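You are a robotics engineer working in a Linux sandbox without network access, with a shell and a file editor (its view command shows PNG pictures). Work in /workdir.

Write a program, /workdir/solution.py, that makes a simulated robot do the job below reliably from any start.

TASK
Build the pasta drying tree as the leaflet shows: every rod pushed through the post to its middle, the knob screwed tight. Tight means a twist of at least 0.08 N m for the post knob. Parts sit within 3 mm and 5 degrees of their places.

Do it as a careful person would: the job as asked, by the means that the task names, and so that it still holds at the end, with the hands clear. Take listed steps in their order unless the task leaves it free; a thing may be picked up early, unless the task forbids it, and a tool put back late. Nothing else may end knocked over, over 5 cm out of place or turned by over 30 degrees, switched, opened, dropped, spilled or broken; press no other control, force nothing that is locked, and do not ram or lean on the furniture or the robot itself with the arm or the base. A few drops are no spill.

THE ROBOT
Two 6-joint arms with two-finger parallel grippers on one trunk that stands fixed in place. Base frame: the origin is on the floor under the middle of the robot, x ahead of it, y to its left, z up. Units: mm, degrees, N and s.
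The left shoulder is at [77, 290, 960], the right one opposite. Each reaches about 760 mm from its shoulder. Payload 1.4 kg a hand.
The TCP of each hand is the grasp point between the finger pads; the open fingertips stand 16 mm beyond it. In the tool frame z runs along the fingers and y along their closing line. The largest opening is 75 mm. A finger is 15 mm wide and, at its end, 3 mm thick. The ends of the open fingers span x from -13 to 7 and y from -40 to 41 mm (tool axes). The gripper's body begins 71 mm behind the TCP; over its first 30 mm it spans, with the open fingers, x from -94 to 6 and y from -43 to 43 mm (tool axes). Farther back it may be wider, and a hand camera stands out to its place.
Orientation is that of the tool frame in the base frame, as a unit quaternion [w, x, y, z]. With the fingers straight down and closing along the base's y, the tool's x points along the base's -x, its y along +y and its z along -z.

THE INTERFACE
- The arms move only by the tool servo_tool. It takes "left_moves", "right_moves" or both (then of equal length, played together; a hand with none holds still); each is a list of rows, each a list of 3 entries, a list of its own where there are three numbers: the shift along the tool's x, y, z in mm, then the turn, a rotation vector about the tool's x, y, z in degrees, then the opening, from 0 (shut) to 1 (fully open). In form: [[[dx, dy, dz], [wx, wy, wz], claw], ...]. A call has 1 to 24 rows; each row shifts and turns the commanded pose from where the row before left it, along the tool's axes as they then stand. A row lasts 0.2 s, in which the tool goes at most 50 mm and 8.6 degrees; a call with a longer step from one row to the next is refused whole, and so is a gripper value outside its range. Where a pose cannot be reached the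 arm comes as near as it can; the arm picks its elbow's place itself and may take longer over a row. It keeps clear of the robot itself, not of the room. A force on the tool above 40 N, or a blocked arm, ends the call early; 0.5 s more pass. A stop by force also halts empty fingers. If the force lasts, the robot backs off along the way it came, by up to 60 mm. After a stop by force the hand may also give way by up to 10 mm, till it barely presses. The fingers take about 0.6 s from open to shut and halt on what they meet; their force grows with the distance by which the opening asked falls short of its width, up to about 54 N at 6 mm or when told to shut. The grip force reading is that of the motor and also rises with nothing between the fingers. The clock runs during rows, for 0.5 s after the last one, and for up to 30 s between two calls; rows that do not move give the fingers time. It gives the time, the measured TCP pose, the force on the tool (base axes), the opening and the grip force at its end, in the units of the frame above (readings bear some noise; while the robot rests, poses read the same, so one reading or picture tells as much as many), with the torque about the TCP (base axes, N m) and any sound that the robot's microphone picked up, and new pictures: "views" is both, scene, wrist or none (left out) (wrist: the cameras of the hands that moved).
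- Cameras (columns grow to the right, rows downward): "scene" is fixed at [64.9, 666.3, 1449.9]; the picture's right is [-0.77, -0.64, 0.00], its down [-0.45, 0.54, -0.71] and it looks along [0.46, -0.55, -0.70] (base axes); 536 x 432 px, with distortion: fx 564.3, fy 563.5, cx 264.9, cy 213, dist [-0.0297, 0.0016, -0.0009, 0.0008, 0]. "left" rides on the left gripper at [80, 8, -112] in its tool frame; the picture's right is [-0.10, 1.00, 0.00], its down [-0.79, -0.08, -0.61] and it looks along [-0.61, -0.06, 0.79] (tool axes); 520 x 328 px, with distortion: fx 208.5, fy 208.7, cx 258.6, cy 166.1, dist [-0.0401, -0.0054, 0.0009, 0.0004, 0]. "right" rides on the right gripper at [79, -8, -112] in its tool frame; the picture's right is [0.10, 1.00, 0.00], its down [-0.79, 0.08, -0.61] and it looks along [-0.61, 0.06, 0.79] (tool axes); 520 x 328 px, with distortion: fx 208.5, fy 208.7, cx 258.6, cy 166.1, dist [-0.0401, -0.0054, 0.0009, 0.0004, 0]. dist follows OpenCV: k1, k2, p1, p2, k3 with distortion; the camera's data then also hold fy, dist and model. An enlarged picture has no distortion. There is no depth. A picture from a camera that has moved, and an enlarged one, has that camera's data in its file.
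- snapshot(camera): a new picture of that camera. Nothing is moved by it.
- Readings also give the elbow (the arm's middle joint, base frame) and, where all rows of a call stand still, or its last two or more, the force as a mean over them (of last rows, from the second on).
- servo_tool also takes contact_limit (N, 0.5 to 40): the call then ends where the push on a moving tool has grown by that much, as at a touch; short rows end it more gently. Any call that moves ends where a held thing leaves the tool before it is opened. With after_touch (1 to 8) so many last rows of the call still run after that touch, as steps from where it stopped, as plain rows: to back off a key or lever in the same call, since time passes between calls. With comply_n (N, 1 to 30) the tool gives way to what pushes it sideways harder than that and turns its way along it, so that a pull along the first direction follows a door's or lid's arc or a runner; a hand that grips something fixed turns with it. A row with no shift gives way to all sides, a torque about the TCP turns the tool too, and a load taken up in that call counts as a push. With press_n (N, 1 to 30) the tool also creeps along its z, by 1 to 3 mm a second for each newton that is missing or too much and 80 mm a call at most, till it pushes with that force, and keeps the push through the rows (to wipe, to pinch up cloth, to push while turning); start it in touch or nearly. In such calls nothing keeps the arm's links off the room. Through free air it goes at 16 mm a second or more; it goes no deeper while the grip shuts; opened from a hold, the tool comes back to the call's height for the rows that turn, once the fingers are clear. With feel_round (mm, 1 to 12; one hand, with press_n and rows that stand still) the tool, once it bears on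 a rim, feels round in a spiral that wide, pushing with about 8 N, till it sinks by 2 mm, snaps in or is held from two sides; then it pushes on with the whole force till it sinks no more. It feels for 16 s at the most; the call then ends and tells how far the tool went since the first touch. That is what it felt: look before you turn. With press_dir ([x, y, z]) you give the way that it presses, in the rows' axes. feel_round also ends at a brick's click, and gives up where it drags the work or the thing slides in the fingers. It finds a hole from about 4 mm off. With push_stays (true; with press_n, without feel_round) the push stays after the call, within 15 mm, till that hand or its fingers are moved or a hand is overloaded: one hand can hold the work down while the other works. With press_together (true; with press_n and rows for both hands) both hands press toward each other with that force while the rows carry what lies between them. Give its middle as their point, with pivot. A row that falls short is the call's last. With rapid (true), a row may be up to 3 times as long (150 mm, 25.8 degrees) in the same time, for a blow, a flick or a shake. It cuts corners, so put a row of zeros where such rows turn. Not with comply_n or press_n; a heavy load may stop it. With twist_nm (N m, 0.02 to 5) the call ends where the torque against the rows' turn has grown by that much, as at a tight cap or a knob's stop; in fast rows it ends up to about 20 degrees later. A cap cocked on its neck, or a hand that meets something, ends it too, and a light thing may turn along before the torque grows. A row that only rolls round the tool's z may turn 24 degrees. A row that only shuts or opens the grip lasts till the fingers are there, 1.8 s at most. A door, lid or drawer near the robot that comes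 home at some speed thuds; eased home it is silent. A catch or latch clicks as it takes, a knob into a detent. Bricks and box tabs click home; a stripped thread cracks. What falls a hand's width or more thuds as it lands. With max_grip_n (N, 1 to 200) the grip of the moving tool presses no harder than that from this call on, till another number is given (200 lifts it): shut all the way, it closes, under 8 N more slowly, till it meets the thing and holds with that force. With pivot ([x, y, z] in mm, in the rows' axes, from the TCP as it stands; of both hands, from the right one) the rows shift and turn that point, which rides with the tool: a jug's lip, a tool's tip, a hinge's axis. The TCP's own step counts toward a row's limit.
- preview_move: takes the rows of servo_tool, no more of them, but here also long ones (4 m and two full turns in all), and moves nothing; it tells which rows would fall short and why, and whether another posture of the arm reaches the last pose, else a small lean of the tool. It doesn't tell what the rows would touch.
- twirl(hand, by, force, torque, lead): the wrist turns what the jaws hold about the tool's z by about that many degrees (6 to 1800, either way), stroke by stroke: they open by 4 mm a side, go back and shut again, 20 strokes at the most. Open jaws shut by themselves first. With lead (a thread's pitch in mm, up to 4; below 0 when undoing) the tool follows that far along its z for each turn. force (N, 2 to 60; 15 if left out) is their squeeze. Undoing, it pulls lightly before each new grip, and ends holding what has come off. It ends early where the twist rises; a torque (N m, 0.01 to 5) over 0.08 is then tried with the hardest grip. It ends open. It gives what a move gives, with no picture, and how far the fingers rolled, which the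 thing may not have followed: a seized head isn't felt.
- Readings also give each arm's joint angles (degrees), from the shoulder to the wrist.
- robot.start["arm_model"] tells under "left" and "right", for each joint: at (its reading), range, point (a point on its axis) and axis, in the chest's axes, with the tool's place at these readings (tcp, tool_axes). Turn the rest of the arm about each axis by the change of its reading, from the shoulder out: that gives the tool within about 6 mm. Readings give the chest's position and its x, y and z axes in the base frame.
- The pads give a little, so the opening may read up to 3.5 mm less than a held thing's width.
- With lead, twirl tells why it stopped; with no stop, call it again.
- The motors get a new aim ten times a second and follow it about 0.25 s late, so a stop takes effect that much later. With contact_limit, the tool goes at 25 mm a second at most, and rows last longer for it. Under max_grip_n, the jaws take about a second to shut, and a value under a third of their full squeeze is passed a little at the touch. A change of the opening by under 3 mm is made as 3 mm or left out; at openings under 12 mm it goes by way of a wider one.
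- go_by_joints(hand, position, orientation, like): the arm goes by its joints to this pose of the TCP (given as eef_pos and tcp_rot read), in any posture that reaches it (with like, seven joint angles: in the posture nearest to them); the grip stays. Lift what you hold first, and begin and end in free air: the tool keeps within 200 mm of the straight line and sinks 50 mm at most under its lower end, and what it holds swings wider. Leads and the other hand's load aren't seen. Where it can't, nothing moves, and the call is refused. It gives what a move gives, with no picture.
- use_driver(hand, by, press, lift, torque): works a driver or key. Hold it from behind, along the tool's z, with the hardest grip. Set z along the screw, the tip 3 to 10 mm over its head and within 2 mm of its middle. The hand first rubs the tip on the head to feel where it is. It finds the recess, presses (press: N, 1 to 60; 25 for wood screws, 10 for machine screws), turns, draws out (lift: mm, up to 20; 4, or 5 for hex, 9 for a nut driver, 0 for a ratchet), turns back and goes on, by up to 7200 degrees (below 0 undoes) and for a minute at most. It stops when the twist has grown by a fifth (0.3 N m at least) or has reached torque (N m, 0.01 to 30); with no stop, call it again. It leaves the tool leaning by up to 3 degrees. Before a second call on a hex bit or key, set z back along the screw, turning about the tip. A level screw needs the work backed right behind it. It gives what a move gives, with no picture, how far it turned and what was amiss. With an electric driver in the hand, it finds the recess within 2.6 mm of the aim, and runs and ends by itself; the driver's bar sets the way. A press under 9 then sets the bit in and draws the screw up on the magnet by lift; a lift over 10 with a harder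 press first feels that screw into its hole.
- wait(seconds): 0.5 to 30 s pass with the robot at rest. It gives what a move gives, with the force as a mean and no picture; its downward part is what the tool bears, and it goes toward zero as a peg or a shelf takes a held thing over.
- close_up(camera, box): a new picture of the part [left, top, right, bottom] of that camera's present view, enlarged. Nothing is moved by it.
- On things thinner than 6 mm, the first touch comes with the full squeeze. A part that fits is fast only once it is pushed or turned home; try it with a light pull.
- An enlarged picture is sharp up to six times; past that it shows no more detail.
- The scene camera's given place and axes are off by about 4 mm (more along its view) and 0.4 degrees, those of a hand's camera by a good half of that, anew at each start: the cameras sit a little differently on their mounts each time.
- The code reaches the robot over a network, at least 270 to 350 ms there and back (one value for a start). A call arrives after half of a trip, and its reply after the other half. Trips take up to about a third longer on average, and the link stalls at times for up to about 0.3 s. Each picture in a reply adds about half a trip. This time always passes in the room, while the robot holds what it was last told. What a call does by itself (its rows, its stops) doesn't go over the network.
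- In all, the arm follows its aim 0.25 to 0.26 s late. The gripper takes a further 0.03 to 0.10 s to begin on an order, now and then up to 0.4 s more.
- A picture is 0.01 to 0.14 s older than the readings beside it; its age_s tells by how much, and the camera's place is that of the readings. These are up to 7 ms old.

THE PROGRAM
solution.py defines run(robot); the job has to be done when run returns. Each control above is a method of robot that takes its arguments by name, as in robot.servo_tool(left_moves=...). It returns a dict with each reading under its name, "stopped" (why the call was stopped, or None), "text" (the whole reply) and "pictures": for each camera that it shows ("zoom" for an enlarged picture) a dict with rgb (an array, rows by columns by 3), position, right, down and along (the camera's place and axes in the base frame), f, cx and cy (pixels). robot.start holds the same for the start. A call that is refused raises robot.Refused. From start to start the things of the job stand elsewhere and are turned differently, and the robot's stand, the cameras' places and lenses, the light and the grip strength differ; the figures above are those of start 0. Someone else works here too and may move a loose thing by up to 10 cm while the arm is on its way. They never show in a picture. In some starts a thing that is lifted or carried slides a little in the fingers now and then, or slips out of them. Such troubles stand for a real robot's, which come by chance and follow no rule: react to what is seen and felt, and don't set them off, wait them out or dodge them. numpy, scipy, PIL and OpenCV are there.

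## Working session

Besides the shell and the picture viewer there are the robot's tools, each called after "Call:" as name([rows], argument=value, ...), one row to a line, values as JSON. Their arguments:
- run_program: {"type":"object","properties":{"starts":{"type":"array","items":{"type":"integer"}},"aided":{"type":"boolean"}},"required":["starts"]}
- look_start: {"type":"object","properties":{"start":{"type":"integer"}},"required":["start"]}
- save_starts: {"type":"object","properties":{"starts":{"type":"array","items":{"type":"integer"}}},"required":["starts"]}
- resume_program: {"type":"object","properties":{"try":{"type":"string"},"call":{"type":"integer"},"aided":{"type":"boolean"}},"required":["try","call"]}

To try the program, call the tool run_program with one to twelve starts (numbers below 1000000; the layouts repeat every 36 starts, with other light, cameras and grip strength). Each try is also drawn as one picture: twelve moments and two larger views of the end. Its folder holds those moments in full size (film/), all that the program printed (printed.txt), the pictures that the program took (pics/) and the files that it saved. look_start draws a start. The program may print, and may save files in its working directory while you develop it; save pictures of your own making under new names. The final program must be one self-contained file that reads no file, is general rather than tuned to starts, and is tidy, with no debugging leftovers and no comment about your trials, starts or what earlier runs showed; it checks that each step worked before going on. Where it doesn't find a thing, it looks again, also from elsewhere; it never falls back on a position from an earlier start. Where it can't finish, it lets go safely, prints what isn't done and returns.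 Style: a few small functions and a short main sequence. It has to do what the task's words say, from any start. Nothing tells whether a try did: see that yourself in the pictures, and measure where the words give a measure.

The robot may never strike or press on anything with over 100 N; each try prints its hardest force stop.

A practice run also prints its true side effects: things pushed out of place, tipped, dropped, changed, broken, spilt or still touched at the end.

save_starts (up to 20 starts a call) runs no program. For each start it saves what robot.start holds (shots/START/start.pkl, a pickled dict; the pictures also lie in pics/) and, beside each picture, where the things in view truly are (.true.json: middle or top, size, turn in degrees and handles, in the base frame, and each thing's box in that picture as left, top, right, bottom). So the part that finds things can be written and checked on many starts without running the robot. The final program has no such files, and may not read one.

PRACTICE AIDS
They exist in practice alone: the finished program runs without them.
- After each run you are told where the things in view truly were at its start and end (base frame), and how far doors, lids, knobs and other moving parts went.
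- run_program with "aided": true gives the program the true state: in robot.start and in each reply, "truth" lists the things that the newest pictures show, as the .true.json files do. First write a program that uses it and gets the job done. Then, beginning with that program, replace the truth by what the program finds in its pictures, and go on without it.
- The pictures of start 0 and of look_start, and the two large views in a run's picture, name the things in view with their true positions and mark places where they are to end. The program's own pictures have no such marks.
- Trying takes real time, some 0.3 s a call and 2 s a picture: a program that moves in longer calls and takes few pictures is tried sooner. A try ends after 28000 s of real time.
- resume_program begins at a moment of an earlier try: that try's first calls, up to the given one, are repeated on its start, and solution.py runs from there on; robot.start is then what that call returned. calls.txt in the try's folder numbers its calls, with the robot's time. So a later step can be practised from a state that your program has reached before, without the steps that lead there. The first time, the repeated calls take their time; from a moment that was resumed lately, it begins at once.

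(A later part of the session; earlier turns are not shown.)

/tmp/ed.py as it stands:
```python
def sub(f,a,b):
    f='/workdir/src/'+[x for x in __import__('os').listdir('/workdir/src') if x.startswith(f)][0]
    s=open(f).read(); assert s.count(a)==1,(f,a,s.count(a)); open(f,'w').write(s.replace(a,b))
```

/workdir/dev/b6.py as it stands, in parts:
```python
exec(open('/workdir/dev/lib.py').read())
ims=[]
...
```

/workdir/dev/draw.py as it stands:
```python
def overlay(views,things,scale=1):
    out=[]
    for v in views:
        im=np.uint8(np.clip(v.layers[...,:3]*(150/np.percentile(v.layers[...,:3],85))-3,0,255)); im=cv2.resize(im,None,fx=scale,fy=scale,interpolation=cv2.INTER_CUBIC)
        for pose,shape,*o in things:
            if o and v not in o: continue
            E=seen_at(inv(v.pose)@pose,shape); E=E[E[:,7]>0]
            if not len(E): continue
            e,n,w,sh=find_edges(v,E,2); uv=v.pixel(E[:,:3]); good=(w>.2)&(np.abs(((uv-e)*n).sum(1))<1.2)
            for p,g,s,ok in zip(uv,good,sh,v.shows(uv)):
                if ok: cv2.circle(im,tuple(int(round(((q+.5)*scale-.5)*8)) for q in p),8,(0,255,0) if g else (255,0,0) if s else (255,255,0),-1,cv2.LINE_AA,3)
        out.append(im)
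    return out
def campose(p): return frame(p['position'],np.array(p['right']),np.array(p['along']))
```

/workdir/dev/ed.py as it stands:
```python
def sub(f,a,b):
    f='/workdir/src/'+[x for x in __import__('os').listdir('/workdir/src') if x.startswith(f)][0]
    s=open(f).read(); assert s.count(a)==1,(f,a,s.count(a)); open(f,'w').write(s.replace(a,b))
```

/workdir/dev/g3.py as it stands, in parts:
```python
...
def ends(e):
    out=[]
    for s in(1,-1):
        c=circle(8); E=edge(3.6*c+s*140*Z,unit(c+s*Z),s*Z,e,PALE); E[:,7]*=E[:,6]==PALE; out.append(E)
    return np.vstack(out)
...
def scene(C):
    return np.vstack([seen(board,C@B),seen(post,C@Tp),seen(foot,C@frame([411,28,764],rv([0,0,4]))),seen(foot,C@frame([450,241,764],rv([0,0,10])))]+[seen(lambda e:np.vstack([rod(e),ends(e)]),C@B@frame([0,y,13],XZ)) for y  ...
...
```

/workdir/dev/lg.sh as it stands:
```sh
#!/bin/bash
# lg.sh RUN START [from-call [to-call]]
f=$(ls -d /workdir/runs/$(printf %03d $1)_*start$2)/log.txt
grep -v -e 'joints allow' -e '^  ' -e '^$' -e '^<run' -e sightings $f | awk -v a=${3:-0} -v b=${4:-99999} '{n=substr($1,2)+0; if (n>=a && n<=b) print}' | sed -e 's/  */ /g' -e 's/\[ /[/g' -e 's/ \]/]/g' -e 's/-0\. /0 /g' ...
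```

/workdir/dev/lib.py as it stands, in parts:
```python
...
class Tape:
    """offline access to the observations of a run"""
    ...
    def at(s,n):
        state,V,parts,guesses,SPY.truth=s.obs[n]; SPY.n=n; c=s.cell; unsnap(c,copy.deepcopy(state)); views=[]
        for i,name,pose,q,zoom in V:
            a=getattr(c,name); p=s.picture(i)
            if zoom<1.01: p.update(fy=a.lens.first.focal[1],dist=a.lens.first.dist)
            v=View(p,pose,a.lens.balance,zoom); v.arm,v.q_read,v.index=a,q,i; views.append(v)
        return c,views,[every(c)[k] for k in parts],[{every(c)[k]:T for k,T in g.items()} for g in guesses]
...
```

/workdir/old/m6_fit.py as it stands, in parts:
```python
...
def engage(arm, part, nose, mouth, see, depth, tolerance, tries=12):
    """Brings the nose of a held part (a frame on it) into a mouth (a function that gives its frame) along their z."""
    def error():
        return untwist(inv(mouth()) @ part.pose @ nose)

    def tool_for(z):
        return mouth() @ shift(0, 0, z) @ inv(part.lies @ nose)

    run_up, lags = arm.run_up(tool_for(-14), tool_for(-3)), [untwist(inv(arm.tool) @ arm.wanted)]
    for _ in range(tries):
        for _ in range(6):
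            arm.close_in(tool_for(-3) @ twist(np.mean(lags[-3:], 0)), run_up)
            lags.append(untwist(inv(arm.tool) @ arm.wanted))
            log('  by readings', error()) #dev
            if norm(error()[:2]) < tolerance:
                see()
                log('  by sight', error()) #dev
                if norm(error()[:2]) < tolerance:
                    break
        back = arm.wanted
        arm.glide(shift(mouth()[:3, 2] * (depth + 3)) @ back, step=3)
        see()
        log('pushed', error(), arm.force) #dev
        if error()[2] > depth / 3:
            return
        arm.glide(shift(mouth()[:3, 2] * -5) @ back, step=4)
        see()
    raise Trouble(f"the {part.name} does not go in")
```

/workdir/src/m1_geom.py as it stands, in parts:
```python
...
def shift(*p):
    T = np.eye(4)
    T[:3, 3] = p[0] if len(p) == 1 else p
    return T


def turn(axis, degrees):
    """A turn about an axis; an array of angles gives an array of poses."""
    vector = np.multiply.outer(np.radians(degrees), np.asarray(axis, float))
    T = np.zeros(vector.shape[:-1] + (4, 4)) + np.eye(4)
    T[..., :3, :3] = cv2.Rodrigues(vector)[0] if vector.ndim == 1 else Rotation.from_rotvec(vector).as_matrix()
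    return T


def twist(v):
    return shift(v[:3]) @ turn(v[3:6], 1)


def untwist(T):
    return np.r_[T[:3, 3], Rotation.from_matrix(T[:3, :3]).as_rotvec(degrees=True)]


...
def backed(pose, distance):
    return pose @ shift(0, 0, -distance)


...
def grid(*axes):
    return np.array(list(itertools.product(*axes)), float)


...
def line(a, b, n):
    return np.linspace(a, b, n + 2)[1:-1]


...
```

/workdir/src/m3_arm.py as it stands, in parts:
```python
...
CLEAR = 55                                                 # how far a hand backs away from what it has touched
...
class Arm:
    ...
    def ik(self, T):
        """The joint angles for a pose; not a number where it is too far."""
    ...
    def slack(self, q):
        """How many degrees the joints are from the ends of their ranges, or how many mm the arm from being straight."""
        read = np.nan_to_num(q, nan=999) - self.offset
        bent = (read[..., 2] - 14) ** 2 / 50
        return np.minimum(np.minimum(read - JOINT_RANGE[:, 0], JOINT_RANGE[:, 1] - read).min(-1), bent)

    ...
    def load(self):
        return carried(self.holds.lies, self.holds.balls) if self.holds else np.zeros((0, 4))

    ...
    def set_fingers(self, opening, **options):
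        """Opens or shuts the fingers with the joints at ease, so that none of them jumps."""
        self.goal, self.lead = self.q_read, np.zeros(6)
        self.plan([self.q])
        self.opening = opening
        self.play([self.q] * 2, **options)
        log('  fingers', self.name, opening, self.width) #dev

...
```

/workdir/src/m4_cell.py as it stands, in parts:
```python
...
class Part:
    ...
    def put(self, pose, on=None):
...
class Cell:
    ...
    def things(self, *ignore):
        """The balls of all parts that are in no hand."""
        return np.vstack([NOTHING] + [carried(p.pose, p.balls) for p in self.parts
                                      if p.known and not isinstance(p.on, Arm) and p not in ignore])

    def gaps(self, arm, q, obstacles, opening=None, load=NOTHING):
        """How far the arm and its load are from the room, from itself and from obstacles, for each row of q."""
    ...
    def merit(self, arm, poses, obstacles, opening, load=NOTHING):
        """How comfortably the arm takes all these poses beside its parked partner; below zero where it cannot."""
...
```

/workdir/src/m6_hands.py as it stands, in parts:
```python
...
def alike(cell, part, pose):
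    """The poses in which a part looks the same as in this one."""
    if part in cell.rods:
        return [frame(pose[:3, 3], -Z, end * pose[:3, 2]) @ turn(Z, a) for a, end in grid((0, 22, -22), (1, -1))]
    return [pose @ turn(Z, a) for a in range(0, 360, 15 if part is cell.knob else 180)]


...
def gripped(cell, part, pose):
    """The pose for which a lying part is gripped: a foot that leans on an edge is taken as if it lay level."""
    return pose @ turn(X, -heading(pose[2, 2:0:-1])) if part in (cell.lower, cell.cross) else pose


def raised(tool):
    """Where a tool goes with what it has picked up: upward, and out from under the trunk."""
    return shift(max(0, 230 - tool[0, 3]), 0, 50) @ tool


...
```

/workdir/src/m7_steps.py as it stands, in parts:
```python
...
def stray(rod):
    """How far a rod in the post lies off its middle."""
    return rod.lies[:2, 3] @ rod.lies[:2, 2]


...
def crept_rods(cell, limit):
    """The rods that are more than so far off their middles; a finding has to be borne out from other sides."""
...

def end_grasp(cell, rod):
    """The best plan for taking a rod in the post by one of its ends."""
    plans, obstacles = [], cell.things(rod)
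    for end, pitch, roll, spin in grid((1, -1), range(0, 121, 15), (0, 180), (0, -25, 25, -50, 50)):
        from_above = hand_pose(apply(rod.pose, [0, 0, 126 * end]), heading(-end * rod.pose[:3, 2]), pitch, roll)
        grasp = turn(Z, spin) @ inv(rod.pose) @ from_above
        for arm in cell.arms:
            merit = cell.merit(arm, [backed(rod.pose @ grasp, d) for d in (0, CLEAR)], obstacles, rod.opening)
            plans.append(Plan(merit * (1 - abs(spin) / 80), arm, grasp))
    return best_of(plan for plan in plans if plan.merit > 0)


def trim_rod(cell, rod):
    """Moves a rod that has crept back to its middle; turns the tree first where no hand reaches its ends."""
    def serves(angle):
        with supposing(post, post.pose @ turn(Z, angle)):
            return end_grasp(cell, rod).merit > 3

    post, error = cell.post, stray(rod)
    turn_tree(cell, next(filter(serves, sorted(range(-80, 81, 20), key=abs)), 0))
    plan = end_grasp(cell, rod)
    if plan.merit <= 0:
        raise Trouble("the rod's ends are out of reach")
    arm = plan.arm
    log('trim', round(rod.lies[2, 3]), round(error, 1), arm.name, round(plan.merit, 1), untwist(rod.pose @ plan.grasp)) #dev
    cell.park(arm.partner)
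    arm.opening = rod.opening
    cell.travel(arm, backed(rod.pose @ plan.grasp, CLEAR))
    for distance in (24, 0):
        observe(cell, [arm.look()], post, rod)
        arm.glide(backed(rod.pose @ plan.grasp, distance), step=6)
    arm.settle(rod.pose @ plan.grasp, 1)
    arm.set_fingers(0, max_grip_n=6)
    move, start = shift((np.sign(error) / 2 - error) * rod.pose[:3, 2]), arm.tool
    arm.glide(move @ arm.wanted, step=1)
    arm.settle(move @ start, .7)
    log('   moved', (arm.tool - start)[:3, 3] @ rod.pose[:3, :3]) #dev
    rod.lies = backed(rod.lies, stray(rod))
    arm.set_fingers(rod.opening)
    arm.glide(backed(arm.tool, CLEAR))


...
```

View /workdir/runs/051_start159/film.png

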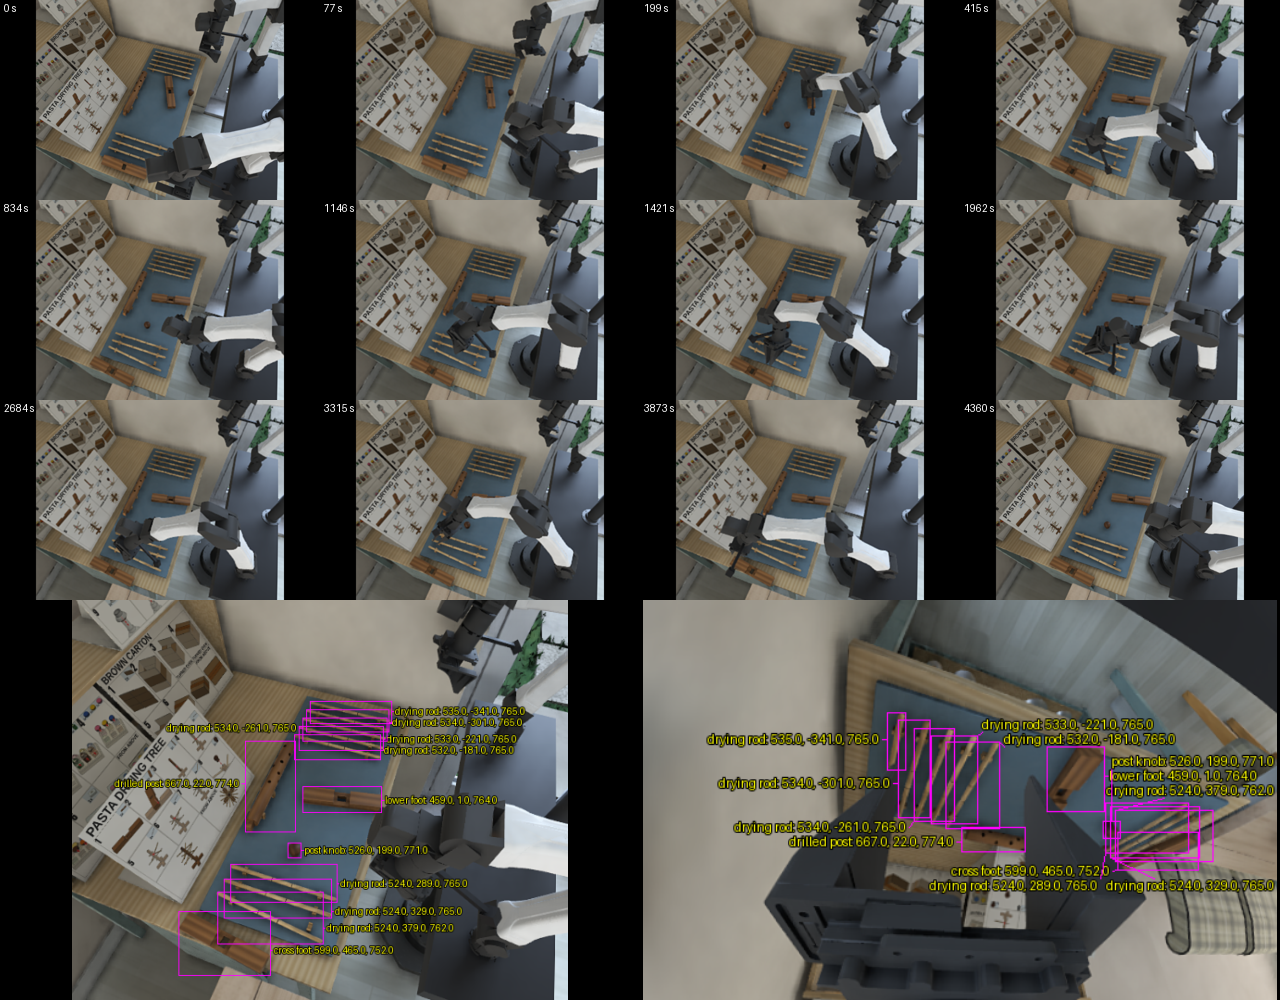

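```bash
cd /workdir; sed -n 1,30p src/m4_cell.py; grep -n "def merit" -A22 src/m4_cell.py; grep -n "def clearance" -A22 src/m4_cell.py; grep -n "def things" -A8 src/m4_cell.py; grep -n "def fetch" -B0 -A28 src/m6_hands.py
```

```text
# ---------------------------------------------------------------- the work place

FOOT = dict(
    balls=np.vstack([chain([-100, y, 0], [100, y, 0], 14) for y in (-10, 10)]),
    weight=1.5, width=44, opening=62, grip=200, resting=shift(0, 0, 12), plan=(1, 18),
    grasps=[shift(45, 0, 9) @ turn(Z, flip) @ turn(Y, 180 - lean) for flip, lean in grid((0, 180), (0, 15, 30, -15))])
FEET = dict(FOOT, balls=np.vstack([FOOT["balls"], carried(turn(Z, 90), FOOT["balls"])]), grasps=[])
POST = dict(
    balls=np.vstack([grid([0], [0], np.arange(12, POST_TOP, 12), [POST_R + 1]), grid((-4, 4), [0], (-14, -4), [14])]),
    weight=2.1, width=36, opening=50, grip=200, resting=frame([-134, 0, 18], Z, X), plan=(1, 20),
    grasps=[turn(Z, round_) @ hand_pose([0, 0, height], 180, lean) @ shift(0, 0, -8)
            for height, lean, step in ((68, 17, 4), (68, 23, 4), (68, -30, 10), (130, 0, 10), (130, 35, 10),
                                       (130, -35, 10), (200, 0, 10), (200, 35, 10))
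            for round_ in range(-90, 90, step)])
ROD = dict(
    balls=chain([0, 0, -136], [0, 0, 136], 6),
    weight=.15, width=10, opening=28, grip=20, resting=frame([0, 0, 6], -Z, X), plan=(2, 10),
    grasps=[shift(0, 0, along) @ turn(Y, 90 + lean) @ turn(Z, 180) @ shift(0, 0, -7)
            for along, lean in grid((80, 40, 115, 0, -60, -115), (-15, 0, 15, 30, -35))])
BALL = dict(
    balls=np.array([[0, 0, 8, 14], [0, 0, 24, 18.]]),
    weight=.15, width=34, opening=54, grip=15, resting=np.eye(4), plan=(1, 22),
    grasps=[hand_pose([0, 0, 24], 0, pitch) for pitch in (42, 65, 90, 120, 135, 12, -12, 168, 192)])
TOPPLED = shift(0, 0, 17) @ turn(Y, 78) @ shift(0, 0, -20)      # the knob, when it lies on its side


class Part:
    """A part of the kit: its outline, the balls that fill it, and where it was last seen."""
200:    def merit(self, arm, poses, obstacles, opening, load=NOTHING):
201-        """How comfortably the arm takes all these poses beside its parked partner; below zero where it cannot."""
202-        q = list(itertools.takewhile(lambda q: arm.slack(q) > 2, map(arm.ik, poses)))
203-        if len(q) < len(poses):
204-            return -99
205-        obstacles = np.vstack([obstacles, self.parked(arm.partner)])
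206-        slack, room = arm.slack(np.array(q)).min(), self.clearance(arm, q, obstacles, opening, load)
207-        return min(slack - 3, 2 * room + 4, 8 + min(slack, 25) / 2 + min(room, 12))
208-
209-
210-# ---------------------------------------------------------------- the first look round
211-
212-SURVEY = [(290, 270, 1000, 0, 90, 0), (360, 170, 980, -100, 90, 40), (380, 120, 890, -40, 50, 100),
213-          (330, 220, 890, -60, 50, -40), (400, 100, 890, -10, 60, 0),
214-          (390, 40, 910, -40, 90, -70), (350, 90, 920, -80, 100, -60), (270, 80, 960, 10, 50, 110)]
215-
216-
217-def find_mount(arm, views):
218-    """How far the camera sits from its given place, by where the open fingers show in its pictures."""
219-    own = [copy.copy(view) for view in views if view.arm is arm]
220-    for view in own:
221-        view.pose = arm.camera_as_read
222-    fit = Fit(own, lambda x: [(inv(shift(x)), fingers_shape)], [3, 3, 3], (6, 3.5, 2, 1))
124:    def clearance(self, arm, q, obstacles, opening=None, load=NOTHING):
125-        return self.gaps(arm, q, obstacles, opening, load).min()
126-
127-    def route(self, arm, goal, margin=22):
128-        """Stations on a free way to these joint angles. Near its ends the way may be as tight as they are."""
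129-        start, obstacles = arm.q, np.vstack([self.things(), arm.partner.bulk()])
130-
131-        def room(q):
132-            return self.gaps(arm, q, obstacles, load=arm.load)
133-
134-        def free(qs):
135-            need = np.minimum(margin, np.min([c + .6 * np.abs(qs - q).max(1) for q, c in tight], 0))
136-            return all((room(qs[k::4]) >= need[:, k::4]).all() for k in range(min(4, len(qs))))
137-
138-        def joined(a, b):
139-            return free(np.linspace(a, b, int(norm((a - b) * TRAVEL) / 2) + 4))
140-
141-        def nearest(ways, q):
142-            return min(ways, key=lambda way: norm((way[-1] - q) * TRAVEL))
143-
144-        def shortened(way):
145-            ahead = next(k for k in range(len(way) - 1, 0, -1) if k == 1 or joined(way[0], way[k]))
146-            return [way[ahead]] + (shortened(way[ahead:]) if ahead < len(way) - 1 else [])
104:    def things(self, *ignore):
105-        """The balls of all parts that are in no hand."""
106-        return np.vstack([NOTHING] + [carried(p.pose, p.balls) for p in self.parts
107-                                      if p.known and not isinstance(p.on, Arm) and p not in ignore])
108-
109-    def gaps(self, arm, q, obstacles, opening=None, load=NOTHING):
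110-        """How far the arm and its load are from the room, from itself and from obstacles, for each row of q."""
111-        balls = arm.balls(np.atleast_2d(q), opening, load)
112-        upper, links = len(UPPER_ARM), len(UPPER_ARM) + len(FOREARM) + len(WRIST)
276:def fetch(cell, part, grasps, goals):
277-    """Takes a part so that it can be brought to one of the goals, and gives that goal."""
278-    for arm in cell.arms:
279-        if arm.holds:
280-            swing_back(cell, arm.holds)
281-        if arm.holds and arm.holds is not part:
282-            set_aside(cell, arm.holds, round_the_tree(cell))
283-    for _ in range(4):
284-        plan = best_pick(cell, part, part.pose, uses_of(cell, part, grasps, goals))
285-        log('fetch', part.name, plan.arm and plan.arm.name, round(plan.merit, 1), plan.arm and untwist(plan.grasp)) #dev
286-        if plan.merit > 0 and not isinstance(part.on, Arm):
287-            pick(cell, part, plan)
288-        if plan.merit > 0 and not ill_held(part) and abs(swing_of(part)) < SWING:
289-            return plan.goal
290-        make_way(cell, part, grasps, goals)
291-    raise Trouble(f"the {part.name} cannot be brought to its place")
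292-
293-
294-# ---------------------------------------------------------------- fitting parts together
295-
296-class Joint:
297-    """A held part whose nose has to go into a mouth on another part; both have their z along that way."""
298-
299-    def __init__(self, cell, part, nose, base, goal, depth):
300-        self.cell, self.part, self.nose, self.base, self.goal, self.depth = cell, part, nose, base, goal, depth
301-        self.arm, self.eye = part.on, part.on.partner
302-        self.mouth_on_base = inv(base.pose) @ backed(goal[0] @ nose, depth)
303-
304-    @property
```

```bash
cd /workdir; sed -n 112,123p src/m4_cell.py; grep -n "def room_gap\|def walls\|def room" -A16 src/m4_cell.py src/m3_arm.py | head -30; cat > /tmp/a.py <<'E'
exec(open('/workdir/dev/lib.py').read())
t=Tape(51,159)
k=min(n for n in t.obs if n>=125)
cell,views,parts,_=t.at(k)
f=cell.cross
f.put(twist(np.array([598.7,468.7,753.4,2.1,.5,-5.9]))); f.strayed=True
print(untwist(cell.board))
arm=cell.arms[0]
for pose in alike(cell,f,f.pose):
  for g in f.grasps+[shift(45,0,9)@turn(Z,fl)@turn(Y,180-l) for fl,l in grid((0,180),(45,-30))]:
    tool=gripped(cell,f,pose)@g
    ps=[tool,backed(tool,60),raised(tool)]
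    q=[arm.ik(p) for p in ps]
    sl=[round(float(arm.slack(x))) if np.isfinite(x).all() else None for x in q]
    if sl[0] is not None and sl[0]>0: print(np.round(tool[:3,3]),np.round(tool[:3,2],2),sl,np.round(cell.gaps(arm,q[0],cell.things(f),f.opening).ravel()), round(cell.merit(arm,ps,cell.things(f),f.opening)))
E
python3 /tmp/a.py
```

```text
        upper, links = len(UPPER_ARM), len(UPPER_ARM) + len(FOREARM) + len(WRIST)
        hand = balls.shape[1] - len(load)
        x, y, z = np.moveaxis(apply(inv(self.board), balls[..., :3]), -1, 0)
        r = balls[..., 3] - ELBOW_ROOM * (np.arange(balls.shape[1]) < links)
        board, leaflet = z + 6, np.maximum(210 + .3 * z - x, np.minimum(-150 - y, 300 - x))
        wall, side_table = np.maximum(y + 416, -280 - x), np.maximum(480 - y, z - 220)
        trunk = np.hypot(np.maximum(balls[..., 0] - 175, 0), np.maximum(np.abs(balls[..., 2] - 832) - 34, 0))
        room = np.min([board, wall, side_table, leaflet, trunk], 0) - r
        room[:, links:] = np.minimum(room, balls[..., 0] - r - 120)[:, links:]     # a hand stays before the shoulders
        own = [min(gap(b[links:], b[:upper]), gap(b[hand:], b[:links])) + ELBOW_ROOM for b in balls]
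        return np.array([room[:, upper:].min(1), own, [gap(b, obstacles) for b in balls]])

src/m4_cell.py:131:        def room(q):
src/m4_cell.py-132-            return self.gaps(arm, q, obstacles, load=arm.load)
src/m4_cell.py-133-
src/m4_cell.py-134-        def free(qs):
src/m4_cell.py-135-            need = np.minimum(margin, np.min([c + .6 * np.abs(qs - q).max(1) for q, c in tight], 0))
src/m4_cell.py-136-            return all((room(qs[k::4]) >= need[:, k::4]).all() for k in range(min(4, len(qs))))
src/m4_cell.py-137-
src/m4_cell.py-138-        def joined(a, b):
src/m4_cell.py-139-            return free(np.linspace(a, b, int(norm((a - b) * TRAVEL) / 2) + 4))
src/m4_cell.py-140-
src/m4_cell.py-141-        def nearest(ways, q):
src/m4_cell.py-142-            return min(ways, key=lambda way: norm((way[-1] - q) * TRAVEL))
src/m4_cell.py-143-
src/m4_cell.py-144-        def shortened(way):
src/m4_cell.py-145-            ahead = next(k for k in range(len(way) - 1, 0, -1) if k == 1 or joined(way[0], way[k]))
src/m4_cell.py-146-            return [way[ahead]] + (shortened(way[ahead:]) if ahead < len(way) - 1 else [])
src/m4_cell.py-147-
[531.1  14.1 752.    0.    0.    0.9]
[644. 464. 762.] [ 0.7 -0.1 -0.7] [50, 65, 48] [-28. 252.  45.] -52
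[554. 473. 763.] [ 0.2 -0.  -1. ] [21, 26, 14] [-32. 201.  54.] -61
[554. 473. 763.] [ 0.5 -0.1 -0.9] [62, 59, 55] [-38. 245.  55.] -72
[554. 473. 763.] [ 0.7 -0.1 -0.7] [66, 64, 66] [-42. 256.  56.] -80
```

```bash
cd /workdir; ls shots | tr '\n' ' '; python3 - <<'E'
import cv2, numpy as np, glob, os
ims=[]
for s in range(0,20):
    f=glob.glob(f'/workdir/shots/{s}/pics/*scene.png')
    if f: ims.append(cv2.resize(cv2.imread(f[0]),(320,258)))
while len(ims)%5: ims.append(0*ims[0])
cv2.imwrite('/tmp/v.jpg',np.vstack([np.hstack(ims[i:i+5]) for i in range(0,len(ims),5)]))
print(len(ims))
E
```

```text
0 1 10 11 12 13 14 15 16 17 18 19 2 3 4 5 6 7 8 9 20
```

View /tmp/v.jpg

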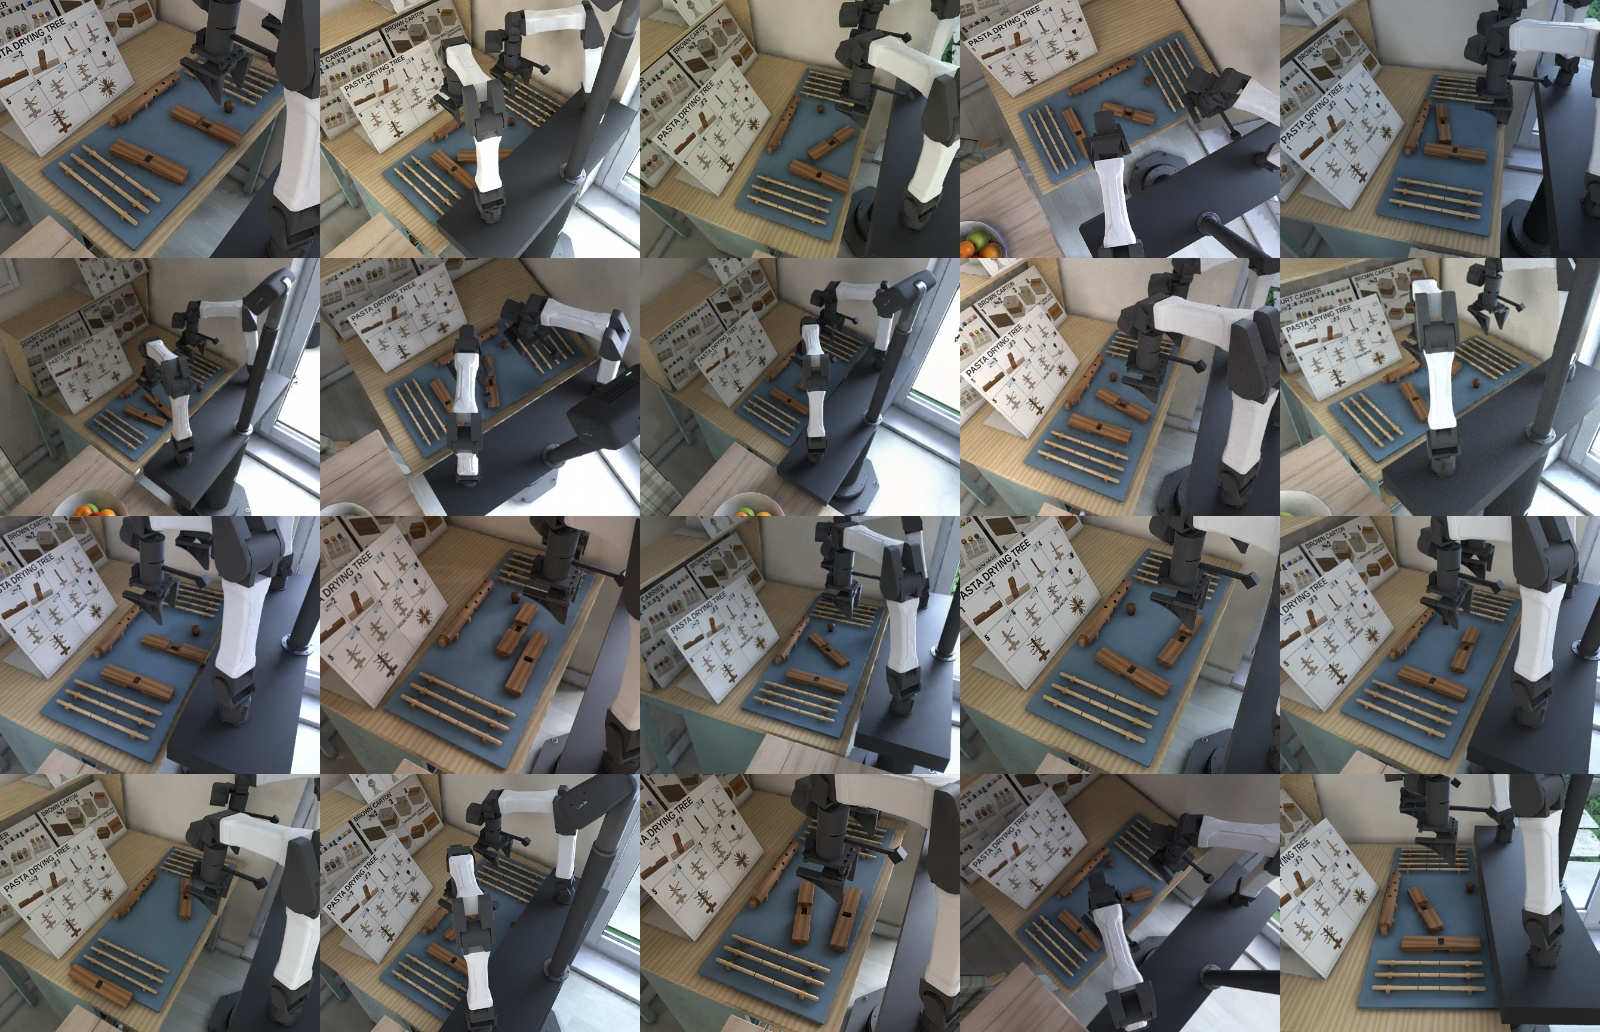

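```bash
cd /workdir; python3 - <<'E'
import cv2, numpy as np, glob, json
ims=[]
for s in (3,5,7,9,18,6):
    f=glob.glob(f'/workdir/shots/{s}/pics/*scene.png')[0]
    im=cv2.imread(f); j=json.load(open(f[:-4]+'.json'))
    R=np.array([j['right'],j['down'],j['along']]); c=np.array(j['position'])
    tr=json.load(open(f[:-4]+'.true.json'))
    things=tr if isinstance(tr,list) else tr.get('things',tr)
    def P(p):
        v=R@(np.array(p)-c); return (int(j['cx']+j['f']*v[0]/v[2]),int(j['cy']+j['f']*v[1]/v[2]))
    for y in (450,500,550,600,650,700,750):
        cv2.line(im,P((200,y,750)),P((700,y,750)),(0,0,255) if y%100 else (0,255,0),1)
        cv2.putText(im,str(y),P((600,y,750)),0,.4,(0,255,255))
    for x in (300,400,500): cv2.line(im,P((x,450,750)),P((x,750,750)),(255,0,0),1)
    ims.append(cv2.resize(im,(536,432)))
cv2.imwrite('/tmp/v.jpg',np.vstack([np.hstack(ims[:3]),np.hstack(ims[3:])]))
E
```

```text
(no output)
```

View /tmp/v.jpg

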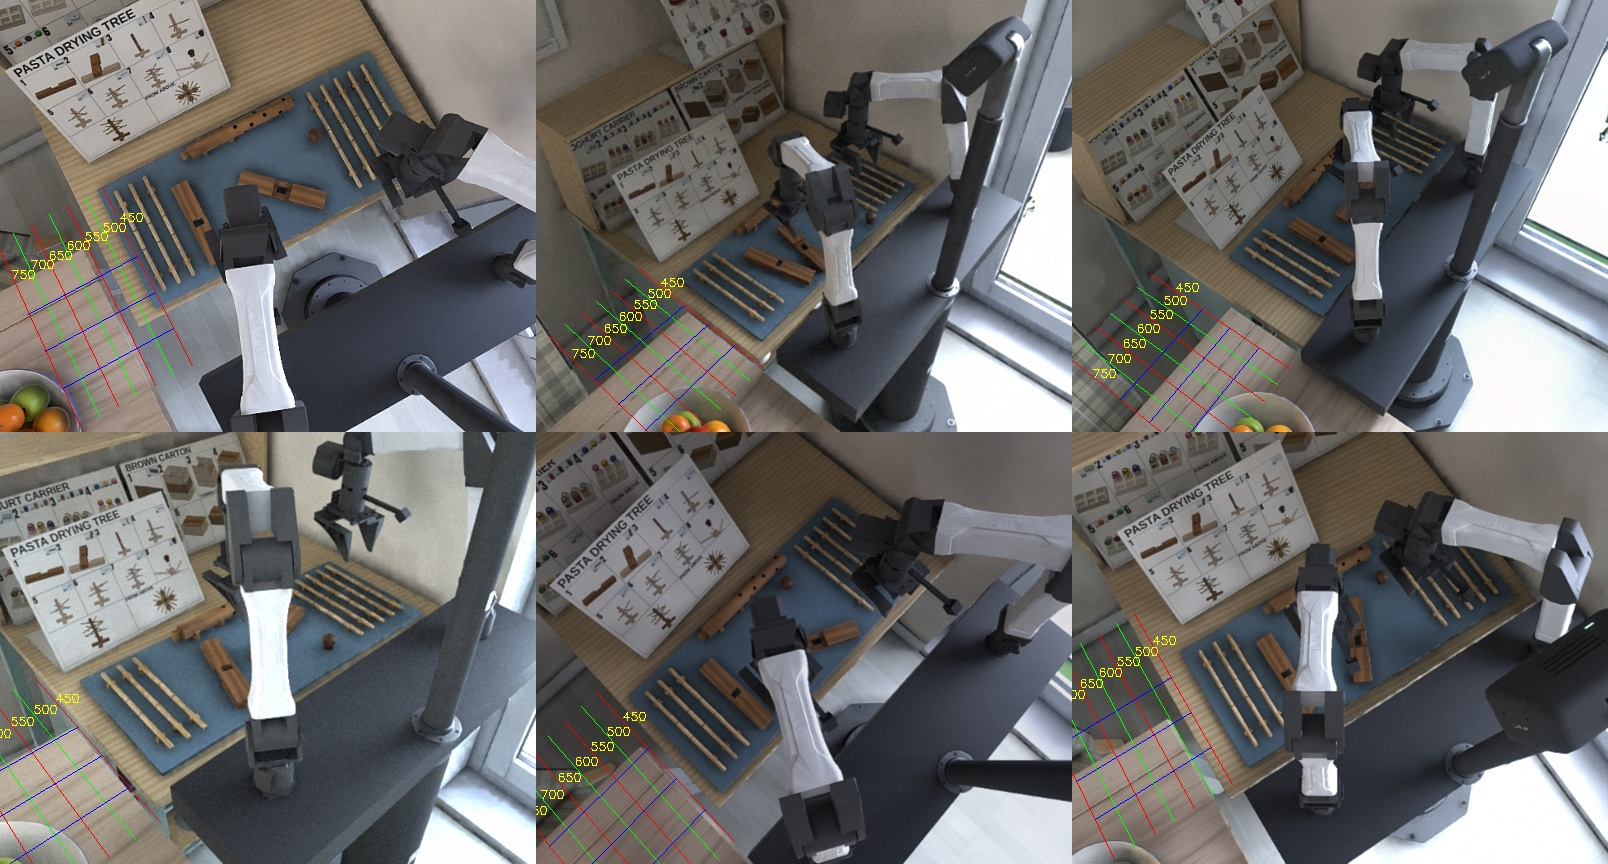

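```bash
cd /workdir; cat > /tmp/e.py <<'E'
exec(open('/workdir/dev/ed.py').read())
sub('m4','''        wall, side_table = np.maximum(y + 416, -280 - x), np.maximum(480 - y, z - 220)
''','''        wall = np.maximum(y + 416, -280 - x)
        side_table = np.minimum(np.maximum(510 - y, z - 40), np.maximum(550 - y, z - 220))
''')
sub('m7','''def end_grasp(cell, rod):
    """The best plan for taking a rod in the post by one of its ends."""
    plans, obstacles = [], cell.things(rod)
''','''def end_grasp(cell, rod, length):
    """The best plan for taking a rod in the post by one of its ends and drawing it back so far."""
    plans, obstacles = [], cell.things(rod)
''')
sub('m7','''        for arm in cell.arms:
            merit = cell.merit(arm, [backed(rod.pose @ grasp, d) for d in (0, CLEAR)], obstacles, rod.opening)
''','''        tools = [backed(backed(rod.pose, drawn) @ grasp, d) for drawn, d in grid((0, length), (0, CLEAR))]
        for arm in cell.arms:
            merit = cell.merit(arm, tools, obstacles, rod.opening)
''')
sub('m7','''            return end_grasp(cell, rod).merit > 3

    post, error = cell.post, stray(rod)
''','''            return end_grasp(cell, rod, error).merit > 3

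    post, error = cell.post, np.clip(stray(rod), -20, 20)
''')
sub('m7','''    plan = end_grasp(cell, rod)
''','''    plan = end_grasp(cell, rod, error)
''')
sub('m7','''    rod.lies = backed(rod.lies, stray(rod))
    arm.set_fingers(rod.opening)''','''    rod.lies = backed(rod.lies, error)
    arm.set_fingers(rod.opening)''')
sub('m7','''    for _ in range(4):
        crept = crept_rods(cell, limit)''','''    for _ in range(6):
        crept = crept_rods(cell, limit)''')
E
python3 /tmp/e.py; python3 /tmp/a.py;  bash dev/lg.sh 51 160 1150 1200 | cut -c1-200 | head -30; bash dev/lg.sh 51 160 2060 2200 | cut -c1-200 | grep -v "obs \|true " | head -50
```

```text
[531.1  14.1 752.    0.    0.    0.9]
[644. 464. 762.] [ 0.7 -0.1 -0.7] [50, 65, 48] [  4. 252.  45.] 12
[554. 473. 763.] [ 0.2 -0.  -1. ] [21, 26, 14] [  1. 201.  54.] 6
[554. 473. 763.] [ 0.5 -0.1 -0.9] [62, 59, 55] [  1. 245.  55.] 5
[554. 473. 763.] [ 0.7 -0.1 -0.7] [66, 64, 66] [ -1. 256.  56.] 2
[1154] obs right [-1.4 0.4 -0.6 0 -0.1 0] knob [-1.4 0.3 0 0 0 0] 31/40 [18]
[1154] knob true [179 -132 771] y119 t0 err [-1 3 0]
[1156] obs right [-0.1 0 -0.1 0 0 0] knob [-1.2 1.1 0 0 0 0] 24/39 [14]
[1156] knob true [179 -132 771] y119 t0 err [-2 4 0]
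[1157] said ["right hand out of reach, approached as far as the arm can: row 3 (row 3: the arm would meet the robot's body; short by 4.0 mm and 0.0 degrees)"]
[1159] said ["right hand out of reach, approached as far as the arm can: row 1 (row 1: the arm would meet the robot's body; short by 9.0 mm and 1.0 degrees)"]
[1161] said ["right hand out of reach, approached as far as the arm can: row 1 (row 1: the arm would meet the robot's body; short by 9.0 mm and 1.0 degrees)"]
[1163] said ["right hand out of reach, approached as far as the arm can: row 1 (row 1: the arm would meet the robot's body; short by 9.0 mm and 1.0 degrees)"]
[1165] fingers right 0 32.6
[1166] said ["right hand out of reach, approached as far as the arm can: row 1 (row 1: the arm would meet the robot's body; short by 4.0 mm and 0.0 degrees)"]
[1167] TROUBLE the right arm was stopped: it is far from its aim run_knob_down:2269 set_knob:2193 fetch:1689 make_way:1594 set_aside:1574 pick:1520 glide:760 play:720 confirm:734 halt:728
[1170] fetch knob None -99 None
[1174] obs right [0 0 0 0 0 0] knob [-1.4 0.3 -1.1 -0.3 -0.3 0] 32/34 [21, 21, 21, 21]
[1174] knob true [371 -236 817] y42 t1 err [-1 2 -3]
[1176] fingers right 54 53.8
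[1178] obs right [1.2 -0.2 -0.5 0 0 0] knob [0.2 -1.2 0 0 0 0] 41/42 [28]
[1178] knob true [374 -235 771] y42 t0 err [-2 2 0]
[1178] fetch knob right 25.2 [0 0 24 0 132 0]
[1184] obs right [-0.5 0.2 -1.9 0 0 0] knob [0.5 0.8 0 0 0 0] 55/57 [37]
[1184] knob true [374 -235 771] y42 t0 err [-2 3 0]
[1186] obs right [-0.6 0 -0.5 0 0 0] knob [-0.6 -0.1 0 0 0 -0.1] 54/59 [36]
[1186] knob true [374 -235 771] y42 t0 err [-2 3 0]
[1191] fingers right 0 32.6
[1193] obs right [0 0 0 0 0 0] knob [0.1 0.4 -1.6 -0.3 -0.6 0.1] 46/50 [30, 30, -5, -9]
[1193] knob true [371 -234 822] y42 t1 err [0 2 1]
[2061] knob 1 0.53 error [-3.5 0.4 -2.8] tree turned -0.1
[2065] knob 0 0.68 error [0.4 0.1 0] tree turned 0.2
[2068] knob 1 0.53 error [0.5 -0.9 0] tree turned -0.3
[2072] knob 0 0.55 error [0.2 -0.2 0.8] tree turned 0.4
[2073] fingers right 0 32.6
[2084] fingers right 47 46.6
[2086] knob 1 0.71 error [2.9 -1.4 2.3] tree turned 0.2
[2090] knob 0 0.44 error [-0.8 -0.7 0.3] tree turned 0.3
[2093] knob 1 0.52 error [-3.3 0.8 -2.2] tree turned -0.1
[2097] knob 0 0.42 error [-0.1 0 -0.1] tree turned 0.2
[2100] knob 1 0.57 error [-0.6 -0.3 -0.5] tree turned -0.2
[2104] knob 0 0.41 error [-0.8 -0.3 -0.4] tree turned 0.1
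[2105] fingers right 0 32.6
[2116] fingers right 47 46.6
[2118] knob 1 0.68 error [3 -0.5 2.4] tree turned 0.0
[2118] TROUBLE the knob does not get tight tighten_knob:2292
[2121] reach_top right 100 -75 6.4
[2131] knob 0 1.24 error [-0.6 -0.7 1.6] tree turned 0.7
[2134] knob 1 0.59 error [-0.8 -2.4 5.9] tree turned -0.7
[2138] knob 0 0.34 error [-0.1 -3.8 3.2] tree turned 0.3
[2141] knob 1 0.55 error [0 0.2 -0.2] tree turned -0.3
[2145] knob 0 0.46 error [-0.3 0.9 0.1] tree turned 0.1
[2146] fingers right 0 32.4
[2148] dragged 0
[2157] fingers right 47 46.6
[2159] knob 1 0.6 error [1.7 -2.9 1.8] tree turned 0.1
[2163] knob 0 0.51 error [-2.1 -2.1 0.8] tree turned 0.3
[2166] knob 1 0.38 error [-4.8 1 -1.9] tree turned -0.3
[2170] knob 0 0.35 error [-0.6 -0.1 -0.4] tree turned 0.3
[2173] knob 1 0.37 error [0.6 -0.3 0.2] tree turned -0.3
[2177] knob 0 0.42 error [-0.3 -0.6 0] tree turned -0.0
[2178] fingers right 0 32.6
[2189] fingers right 47 46.6
[2191] knob 1 0.54 error [3.4 -0.8 2.5] tree turned 0.1
[2195] knob 0 0.38 error [0.3 -0.3 0.2] tree turned 0.2
[2198] knob 1 0.52 error [-3.3 0.2 -2.7] tree turned -0.2
```

```bash
cd /workdir; sed -n 426,545p src/m7_steps.py
```

```text
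# ---------------------------------------------------------------- the knob

STUD = 12       # how far it stands out of the post


def set_knob(cell):
    knob, post = cell.knob, cell.post
    top = shift(apply(post.pose, [0, 0, POST_TOP]))
    goals = [[top @ shift(0, 0, z) @ turn(Z, azimuth + a) for z, a in ((0, 0), (STUD + 24, 0), (5, -40))]
             for azimuth in range(-60, 91, 10)]
    goal = fetch(cell, knob, knob.grasps[:1], goals)
    goal[0] = post.pose @ shift(0, 0, POST_TOP) @ turn(Z, heading((inv(post.pose) @ goal[0])[:3, 0]))
    joint = Joint(cell, knob, turn(X, 180), post, goal, STUD)
    arm = joint.arm
    cell.travel(arm, joint.tool_at(-22))
    joint.station_eye([level((turn(Z, a) @ arm.tool)[:3, 2]) for a in (70, -70)])
    joint.see()
    joint.line_up(2, .7)
    for drop in (8 - joint.error[2], 4, 4):
        if joint.error[2] < 4.5:
            arm.glide(lifted(arm.wanted, -drop), step=2)
            joint.see()
    if joint.error[2] < 3:
        raise Trouble("the knob missed the stud")
    arm.press = knob.lies[:3, 3], -1.5 * Z
    with contextlib.suppress(Trouble):
        arm.glide(joint.tool_at(joint.error[2] + 1, turn(Z, 40)), step=20)
    arm.press = None
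    joint.let_go()
    arm.glide(backed(arm.tool, CLEAR))


class Swing:
    """A hand that swings to and fro round the knob. Looks keep it on the axis, for rocking the post shifts the rods."""

    def __init__(self, cell):
        self.cell, self.knob, height = cell, cell.knob, cell.knob.lies[2, 3] + 24
        self.arm, azimuth, self.sweep = reach_top(cell, height, (-75, -60, -45, -30), self.knob.opening)
        self.ends = [self.arm.ik(on_axis(cell, height, azimuth + a)) for a in (0, self.sweep)]
        self.errors = [np.inf, np.inf]

    def go(self, share, press=0):
        self.arm.press = np.zeros(3), -press * Z
        self.arm.glide(between(*map(self.arm.fk, self.ends), share), step=24)
        self.arm.press = None

    def mend(self, end):
        """Corrects the end at which the open hand stands; tells how far the tree has turned."""
        arm, knob = self.arm, self.knob
        views = [arm.look(), arm.look(round_about(knob.pose[:3, 3], 45))]
        angle = see_tree(self.cell, views, knob, turns=range(end * self.sweep, 0, 15))
        error = apply(knob.pose, [0, 0, 24 - .5 * end]) - arm.tool[:3, 3]
        self.errors[end] = norm(error)
        self.ends[end] = arm.ik(shift(error * (1 if norm(error) > 2.5 else .5)) @ arm.fk(self.ends[end]))
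        log('   knob', end, round(knob.lies[2, 3] - POST_TOP, 2), 'error', error, 'tree turned', round(angle, 1)) #dev
        return angle

    def grip(self):
        """Swings with open fingers until both ends are true, then grips the knob."""
        for k in range(8):
            self.arm.confirm()
            self.go(0)
            self.mend(0)
            if max(self.errors) < 2 + .3 * k:
                return self.arm.set_fingers(0, max_grip_n=25)
            self.go(1)
            self.mend(1)
        raise Trouble("the hand does not stay on the knob")

    def let_go(self):
        """Opens the fingers at the end of a stroke; tells how far the tree was taken along."""
        self.arm.set_fingers(self.knob.width + 13)
        return self.mend(1)

    def leave(self):
        self.arm.set_fingers(self.knob.opening)
        self.arm.glide(backed(self.arm.tool, CLEAR))


def knob_gap(cell):
    return cell.knob.lies[2, 3] - POST_TOP


def run_knob_down(cell):
    """Screws the knob on until it is all but down."""
    if cell.knob.on is not cell.post:
        set_knob(cell)
    swing = Swing(cell)
    for _ in range(int(360 * (knob_gap(cell) + 1) / -swing.sweep)):
        swing.grip()
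        swing.go(1)
        if swing.let_go() < -7 or knob_gap(cell) < 1.7:
            return swing.leave()
    raise Trouble("the knob does not go down")


def tighten_knob(cell):
    """Turns the knob until it drags the whole tree round, even while the hand bears down on it."""
    swing, press = Swing(cell), 0
    for _ in range(int(360 * (knob_gap(cell) + 1.5) / -swing.sweep)):
        swing.grip()
        for share in np.linspace(0, 1, swing.sweep // -15 + 1)[1:]:
            swing.go(share, press)
            if see_tree(cell, [swing.arm.look()], turns=(-8, -16)) < -7:
                log('   dragged', press) #dev
                if press and knob_gap(cell) < 2.5:
                    return swing.leave()
                press = 5
        swing.let_go()
    raise Trouble("the knob does not get tight")


# ---------------------------------------------------------------- the job

STEPS = [("find the parts", survey), ("choose the site", choose_site), ("lay the lower foot", lay_lower_foot),
         ("mount the cross foot", mount_cross_foot), ("stand the post", stand_post),
         *[(f"fit rod {k + 1}", functools.partial(fit_rod, hole=hole)) for k, hole in enumerate(HOLES)],
         ("centre the rods", functools.partial(true_rods, limit=1.9)), ("screw the knob on", run_knob_down),
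         ("centre the rods again", functools.partial(true_rods, limit=1.7)), ("tighten the knob", tighten_knob),
         ("check the rods", functools.partial(true_rods, limit=2.2))]
```

```bash
cd /workdir; grep "checkpoint 1[2345]" runs/051_start157/log.txt; cat dev/mk.sh; bash dev/lg.sh 51 157 | grep "rod at" | head -16 | cut -c1-120
```

```text
[1097] === checkpoint 12 call 1097 t 1798.5 real 2251 cpu 279
[1216] === checkpoint 13 call 1216 t 1981.8 real 2437 cpu 301
[1376] === checkpoint 14 call 1376 t 2277.9 real 2728 cpu 380
[1761] === checkpoint 15 call 1761 t 2948.8 real 3345 cpu 424
#!/bin/bash
# mk.sh 'resume=..., last=...' [experiment.py] : sources + harness -> solution.py
cd /workdir; cat src/m*.py dev/draw.py dev/harness.py > solution.py
if [ -n "$2" ]; then cat dev/$2 >> solution.py; else printf '@guarded\ndef run(robot): go(robot, %s)\n' "$1" >> solution.py; fi
python3 -c "import ast;ast.parse(open('solution.py').read())" && wc -l solution.py
[1228] rod at 130 stray 0.4 +- 0.15 true 1.0
[1228] rod at 150 stray 1.2 +- 0.29 true 1.2
[1228] rod at 230 stray -0.0 +- 0.12 true -0.0
[1228] rod at 170 stray -0.1 +- 0.10 true -0.0
[1228] rod at 210 stray -1.4 +- 0.08 true -1.4
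[1228] rod at 270 stray -0.8 +- 0.13 true -1.0
[1228] rod at 190 stray -0.2 +- 0.10 true -0.0
[1228] rod at 250 stray 0.5 +- 0.77 true 44.3
[1242] rod at 130 stray 0.5 +- 0.12 true 1.0
[1242] rod at 150 stray 1.3 +- 0.24 true 1.2
[1242] rod at 230 stray -0.2 +- 0.22 true -0.0
[1242] rod at 170 stray -0.2 +- 0.22 true -0.0
[1242] rod at 210 stray -1.4 +- 0.13 true -1.4
[1242] rod at 270 stray -0.9 +- 0.12 true -1.0
[1242] rod at 190 stray -0.4 +- 0.12 true -0.0
[1242] rod at 250 stray 2.2 +- 2.85 true 44.3
```

```bash
cd /workdir; bash dev/mk.sh 'resume="051_start157/ck_13.pkl", last=13'; head -3 runs/051_start157/calls.txt; ls -d /workdir/runs/051_start157/..; ls /workdir
```

```text
2579 solution.py
1 3.0 s preview_move
2 6.5 s servo_tool
3 7.6 s go_by_joints
/workdir/runs/051_start157/..
dev
old
pics
runs
shots
solution.py
src
start0
survey.py
```

Call:
resume_program(try="051_start157", call=1216, aided=true)

```text
start 157: the program ran to its end; ended at 5299 s after 1573 calls; force stops 0; side effects: none; picture: runs/052_start157/film.png
truly, at the start (base frame, mm): lower foot middle [363.0, 0.0, 764.0], turned -97.0 degrees; cross foot middle [445.0, 174.0, 764.0], turned 170.0 degrees; drilled post middle [612.0, -9.0, 774.0], turned -137.0 degrees; drying rod middle [475.0, 342.0, 765.0], turned 0.0 degrees; drying rod middle [475.0, 302.0, 765.0], turned 0.0 degrees; drying rod middle [474.0, 262.0, 765.0], turned 0.0 degrees; drying rod middle [473.0, -208.0, 765.0], turned 0.0 degrees; drying rod middle [473.0, -248.0, 765.0], turned 0.0 degrees; drying rod middle [473.0, -288.0, 765.0], turned 0.0 degrees; drying rod middle [473.0, -328.0, 765.0], turned 0.0 degrees; drying rod middle [472.0, -368.0, 765.0], turned 0.0 degrees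; post knob middle [545.0, -46.0, 771.0], turned 30.0 degrees; dowel board middle [474.0, -13.0, 757.0], turned -90.0 degrees
truly, at the end (base frame, mm): lower foot middle [396.0, -31.0, 764.0], turned -158.0 degrees; cross foot middle [396.0, -31.0, 764.0], turned 112.0 degrees; drilled post middle [396.0, -31.0, 916.0], turned -159.0 degrees; drying rod middle [396.0, -30.0, 1025.0], turned -92.0 degrees; drying rod middle [396.0, -31.0, 965.0], turned -23.0 degrees; drying rod middle [397.0, -31.0, 1045.0], turned -1.0 degrees; drying rod middle [395.0, -32.0, 905.0], turned 22.0 degrees; drying rod middle [395.0, -30.0, 925.0], turned -68.0 degrees; drying rod middle [396.0, -32.0, 1005.0], turned -46.0 degrees; drying rod middle [396.0, -32.0, 945.0], turned 67.0 degrees; drying rod middle [396.0, -31.0, 985.0], turned 44.0 degrees; post knob middle [524.0, -144.0, 771.0], turned 69.0 degrees; orange middle [181.0, 678.0, 832.0], turned -86.0 degrees; apple middle [248.0, 704.0, 827.0], turned -160.0 degrees
the rods do not stay at their middles
the rod is not where it was
the rods do not stay at their middles
the rods do not stay at their middles
the rods do not stay at their middles
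```

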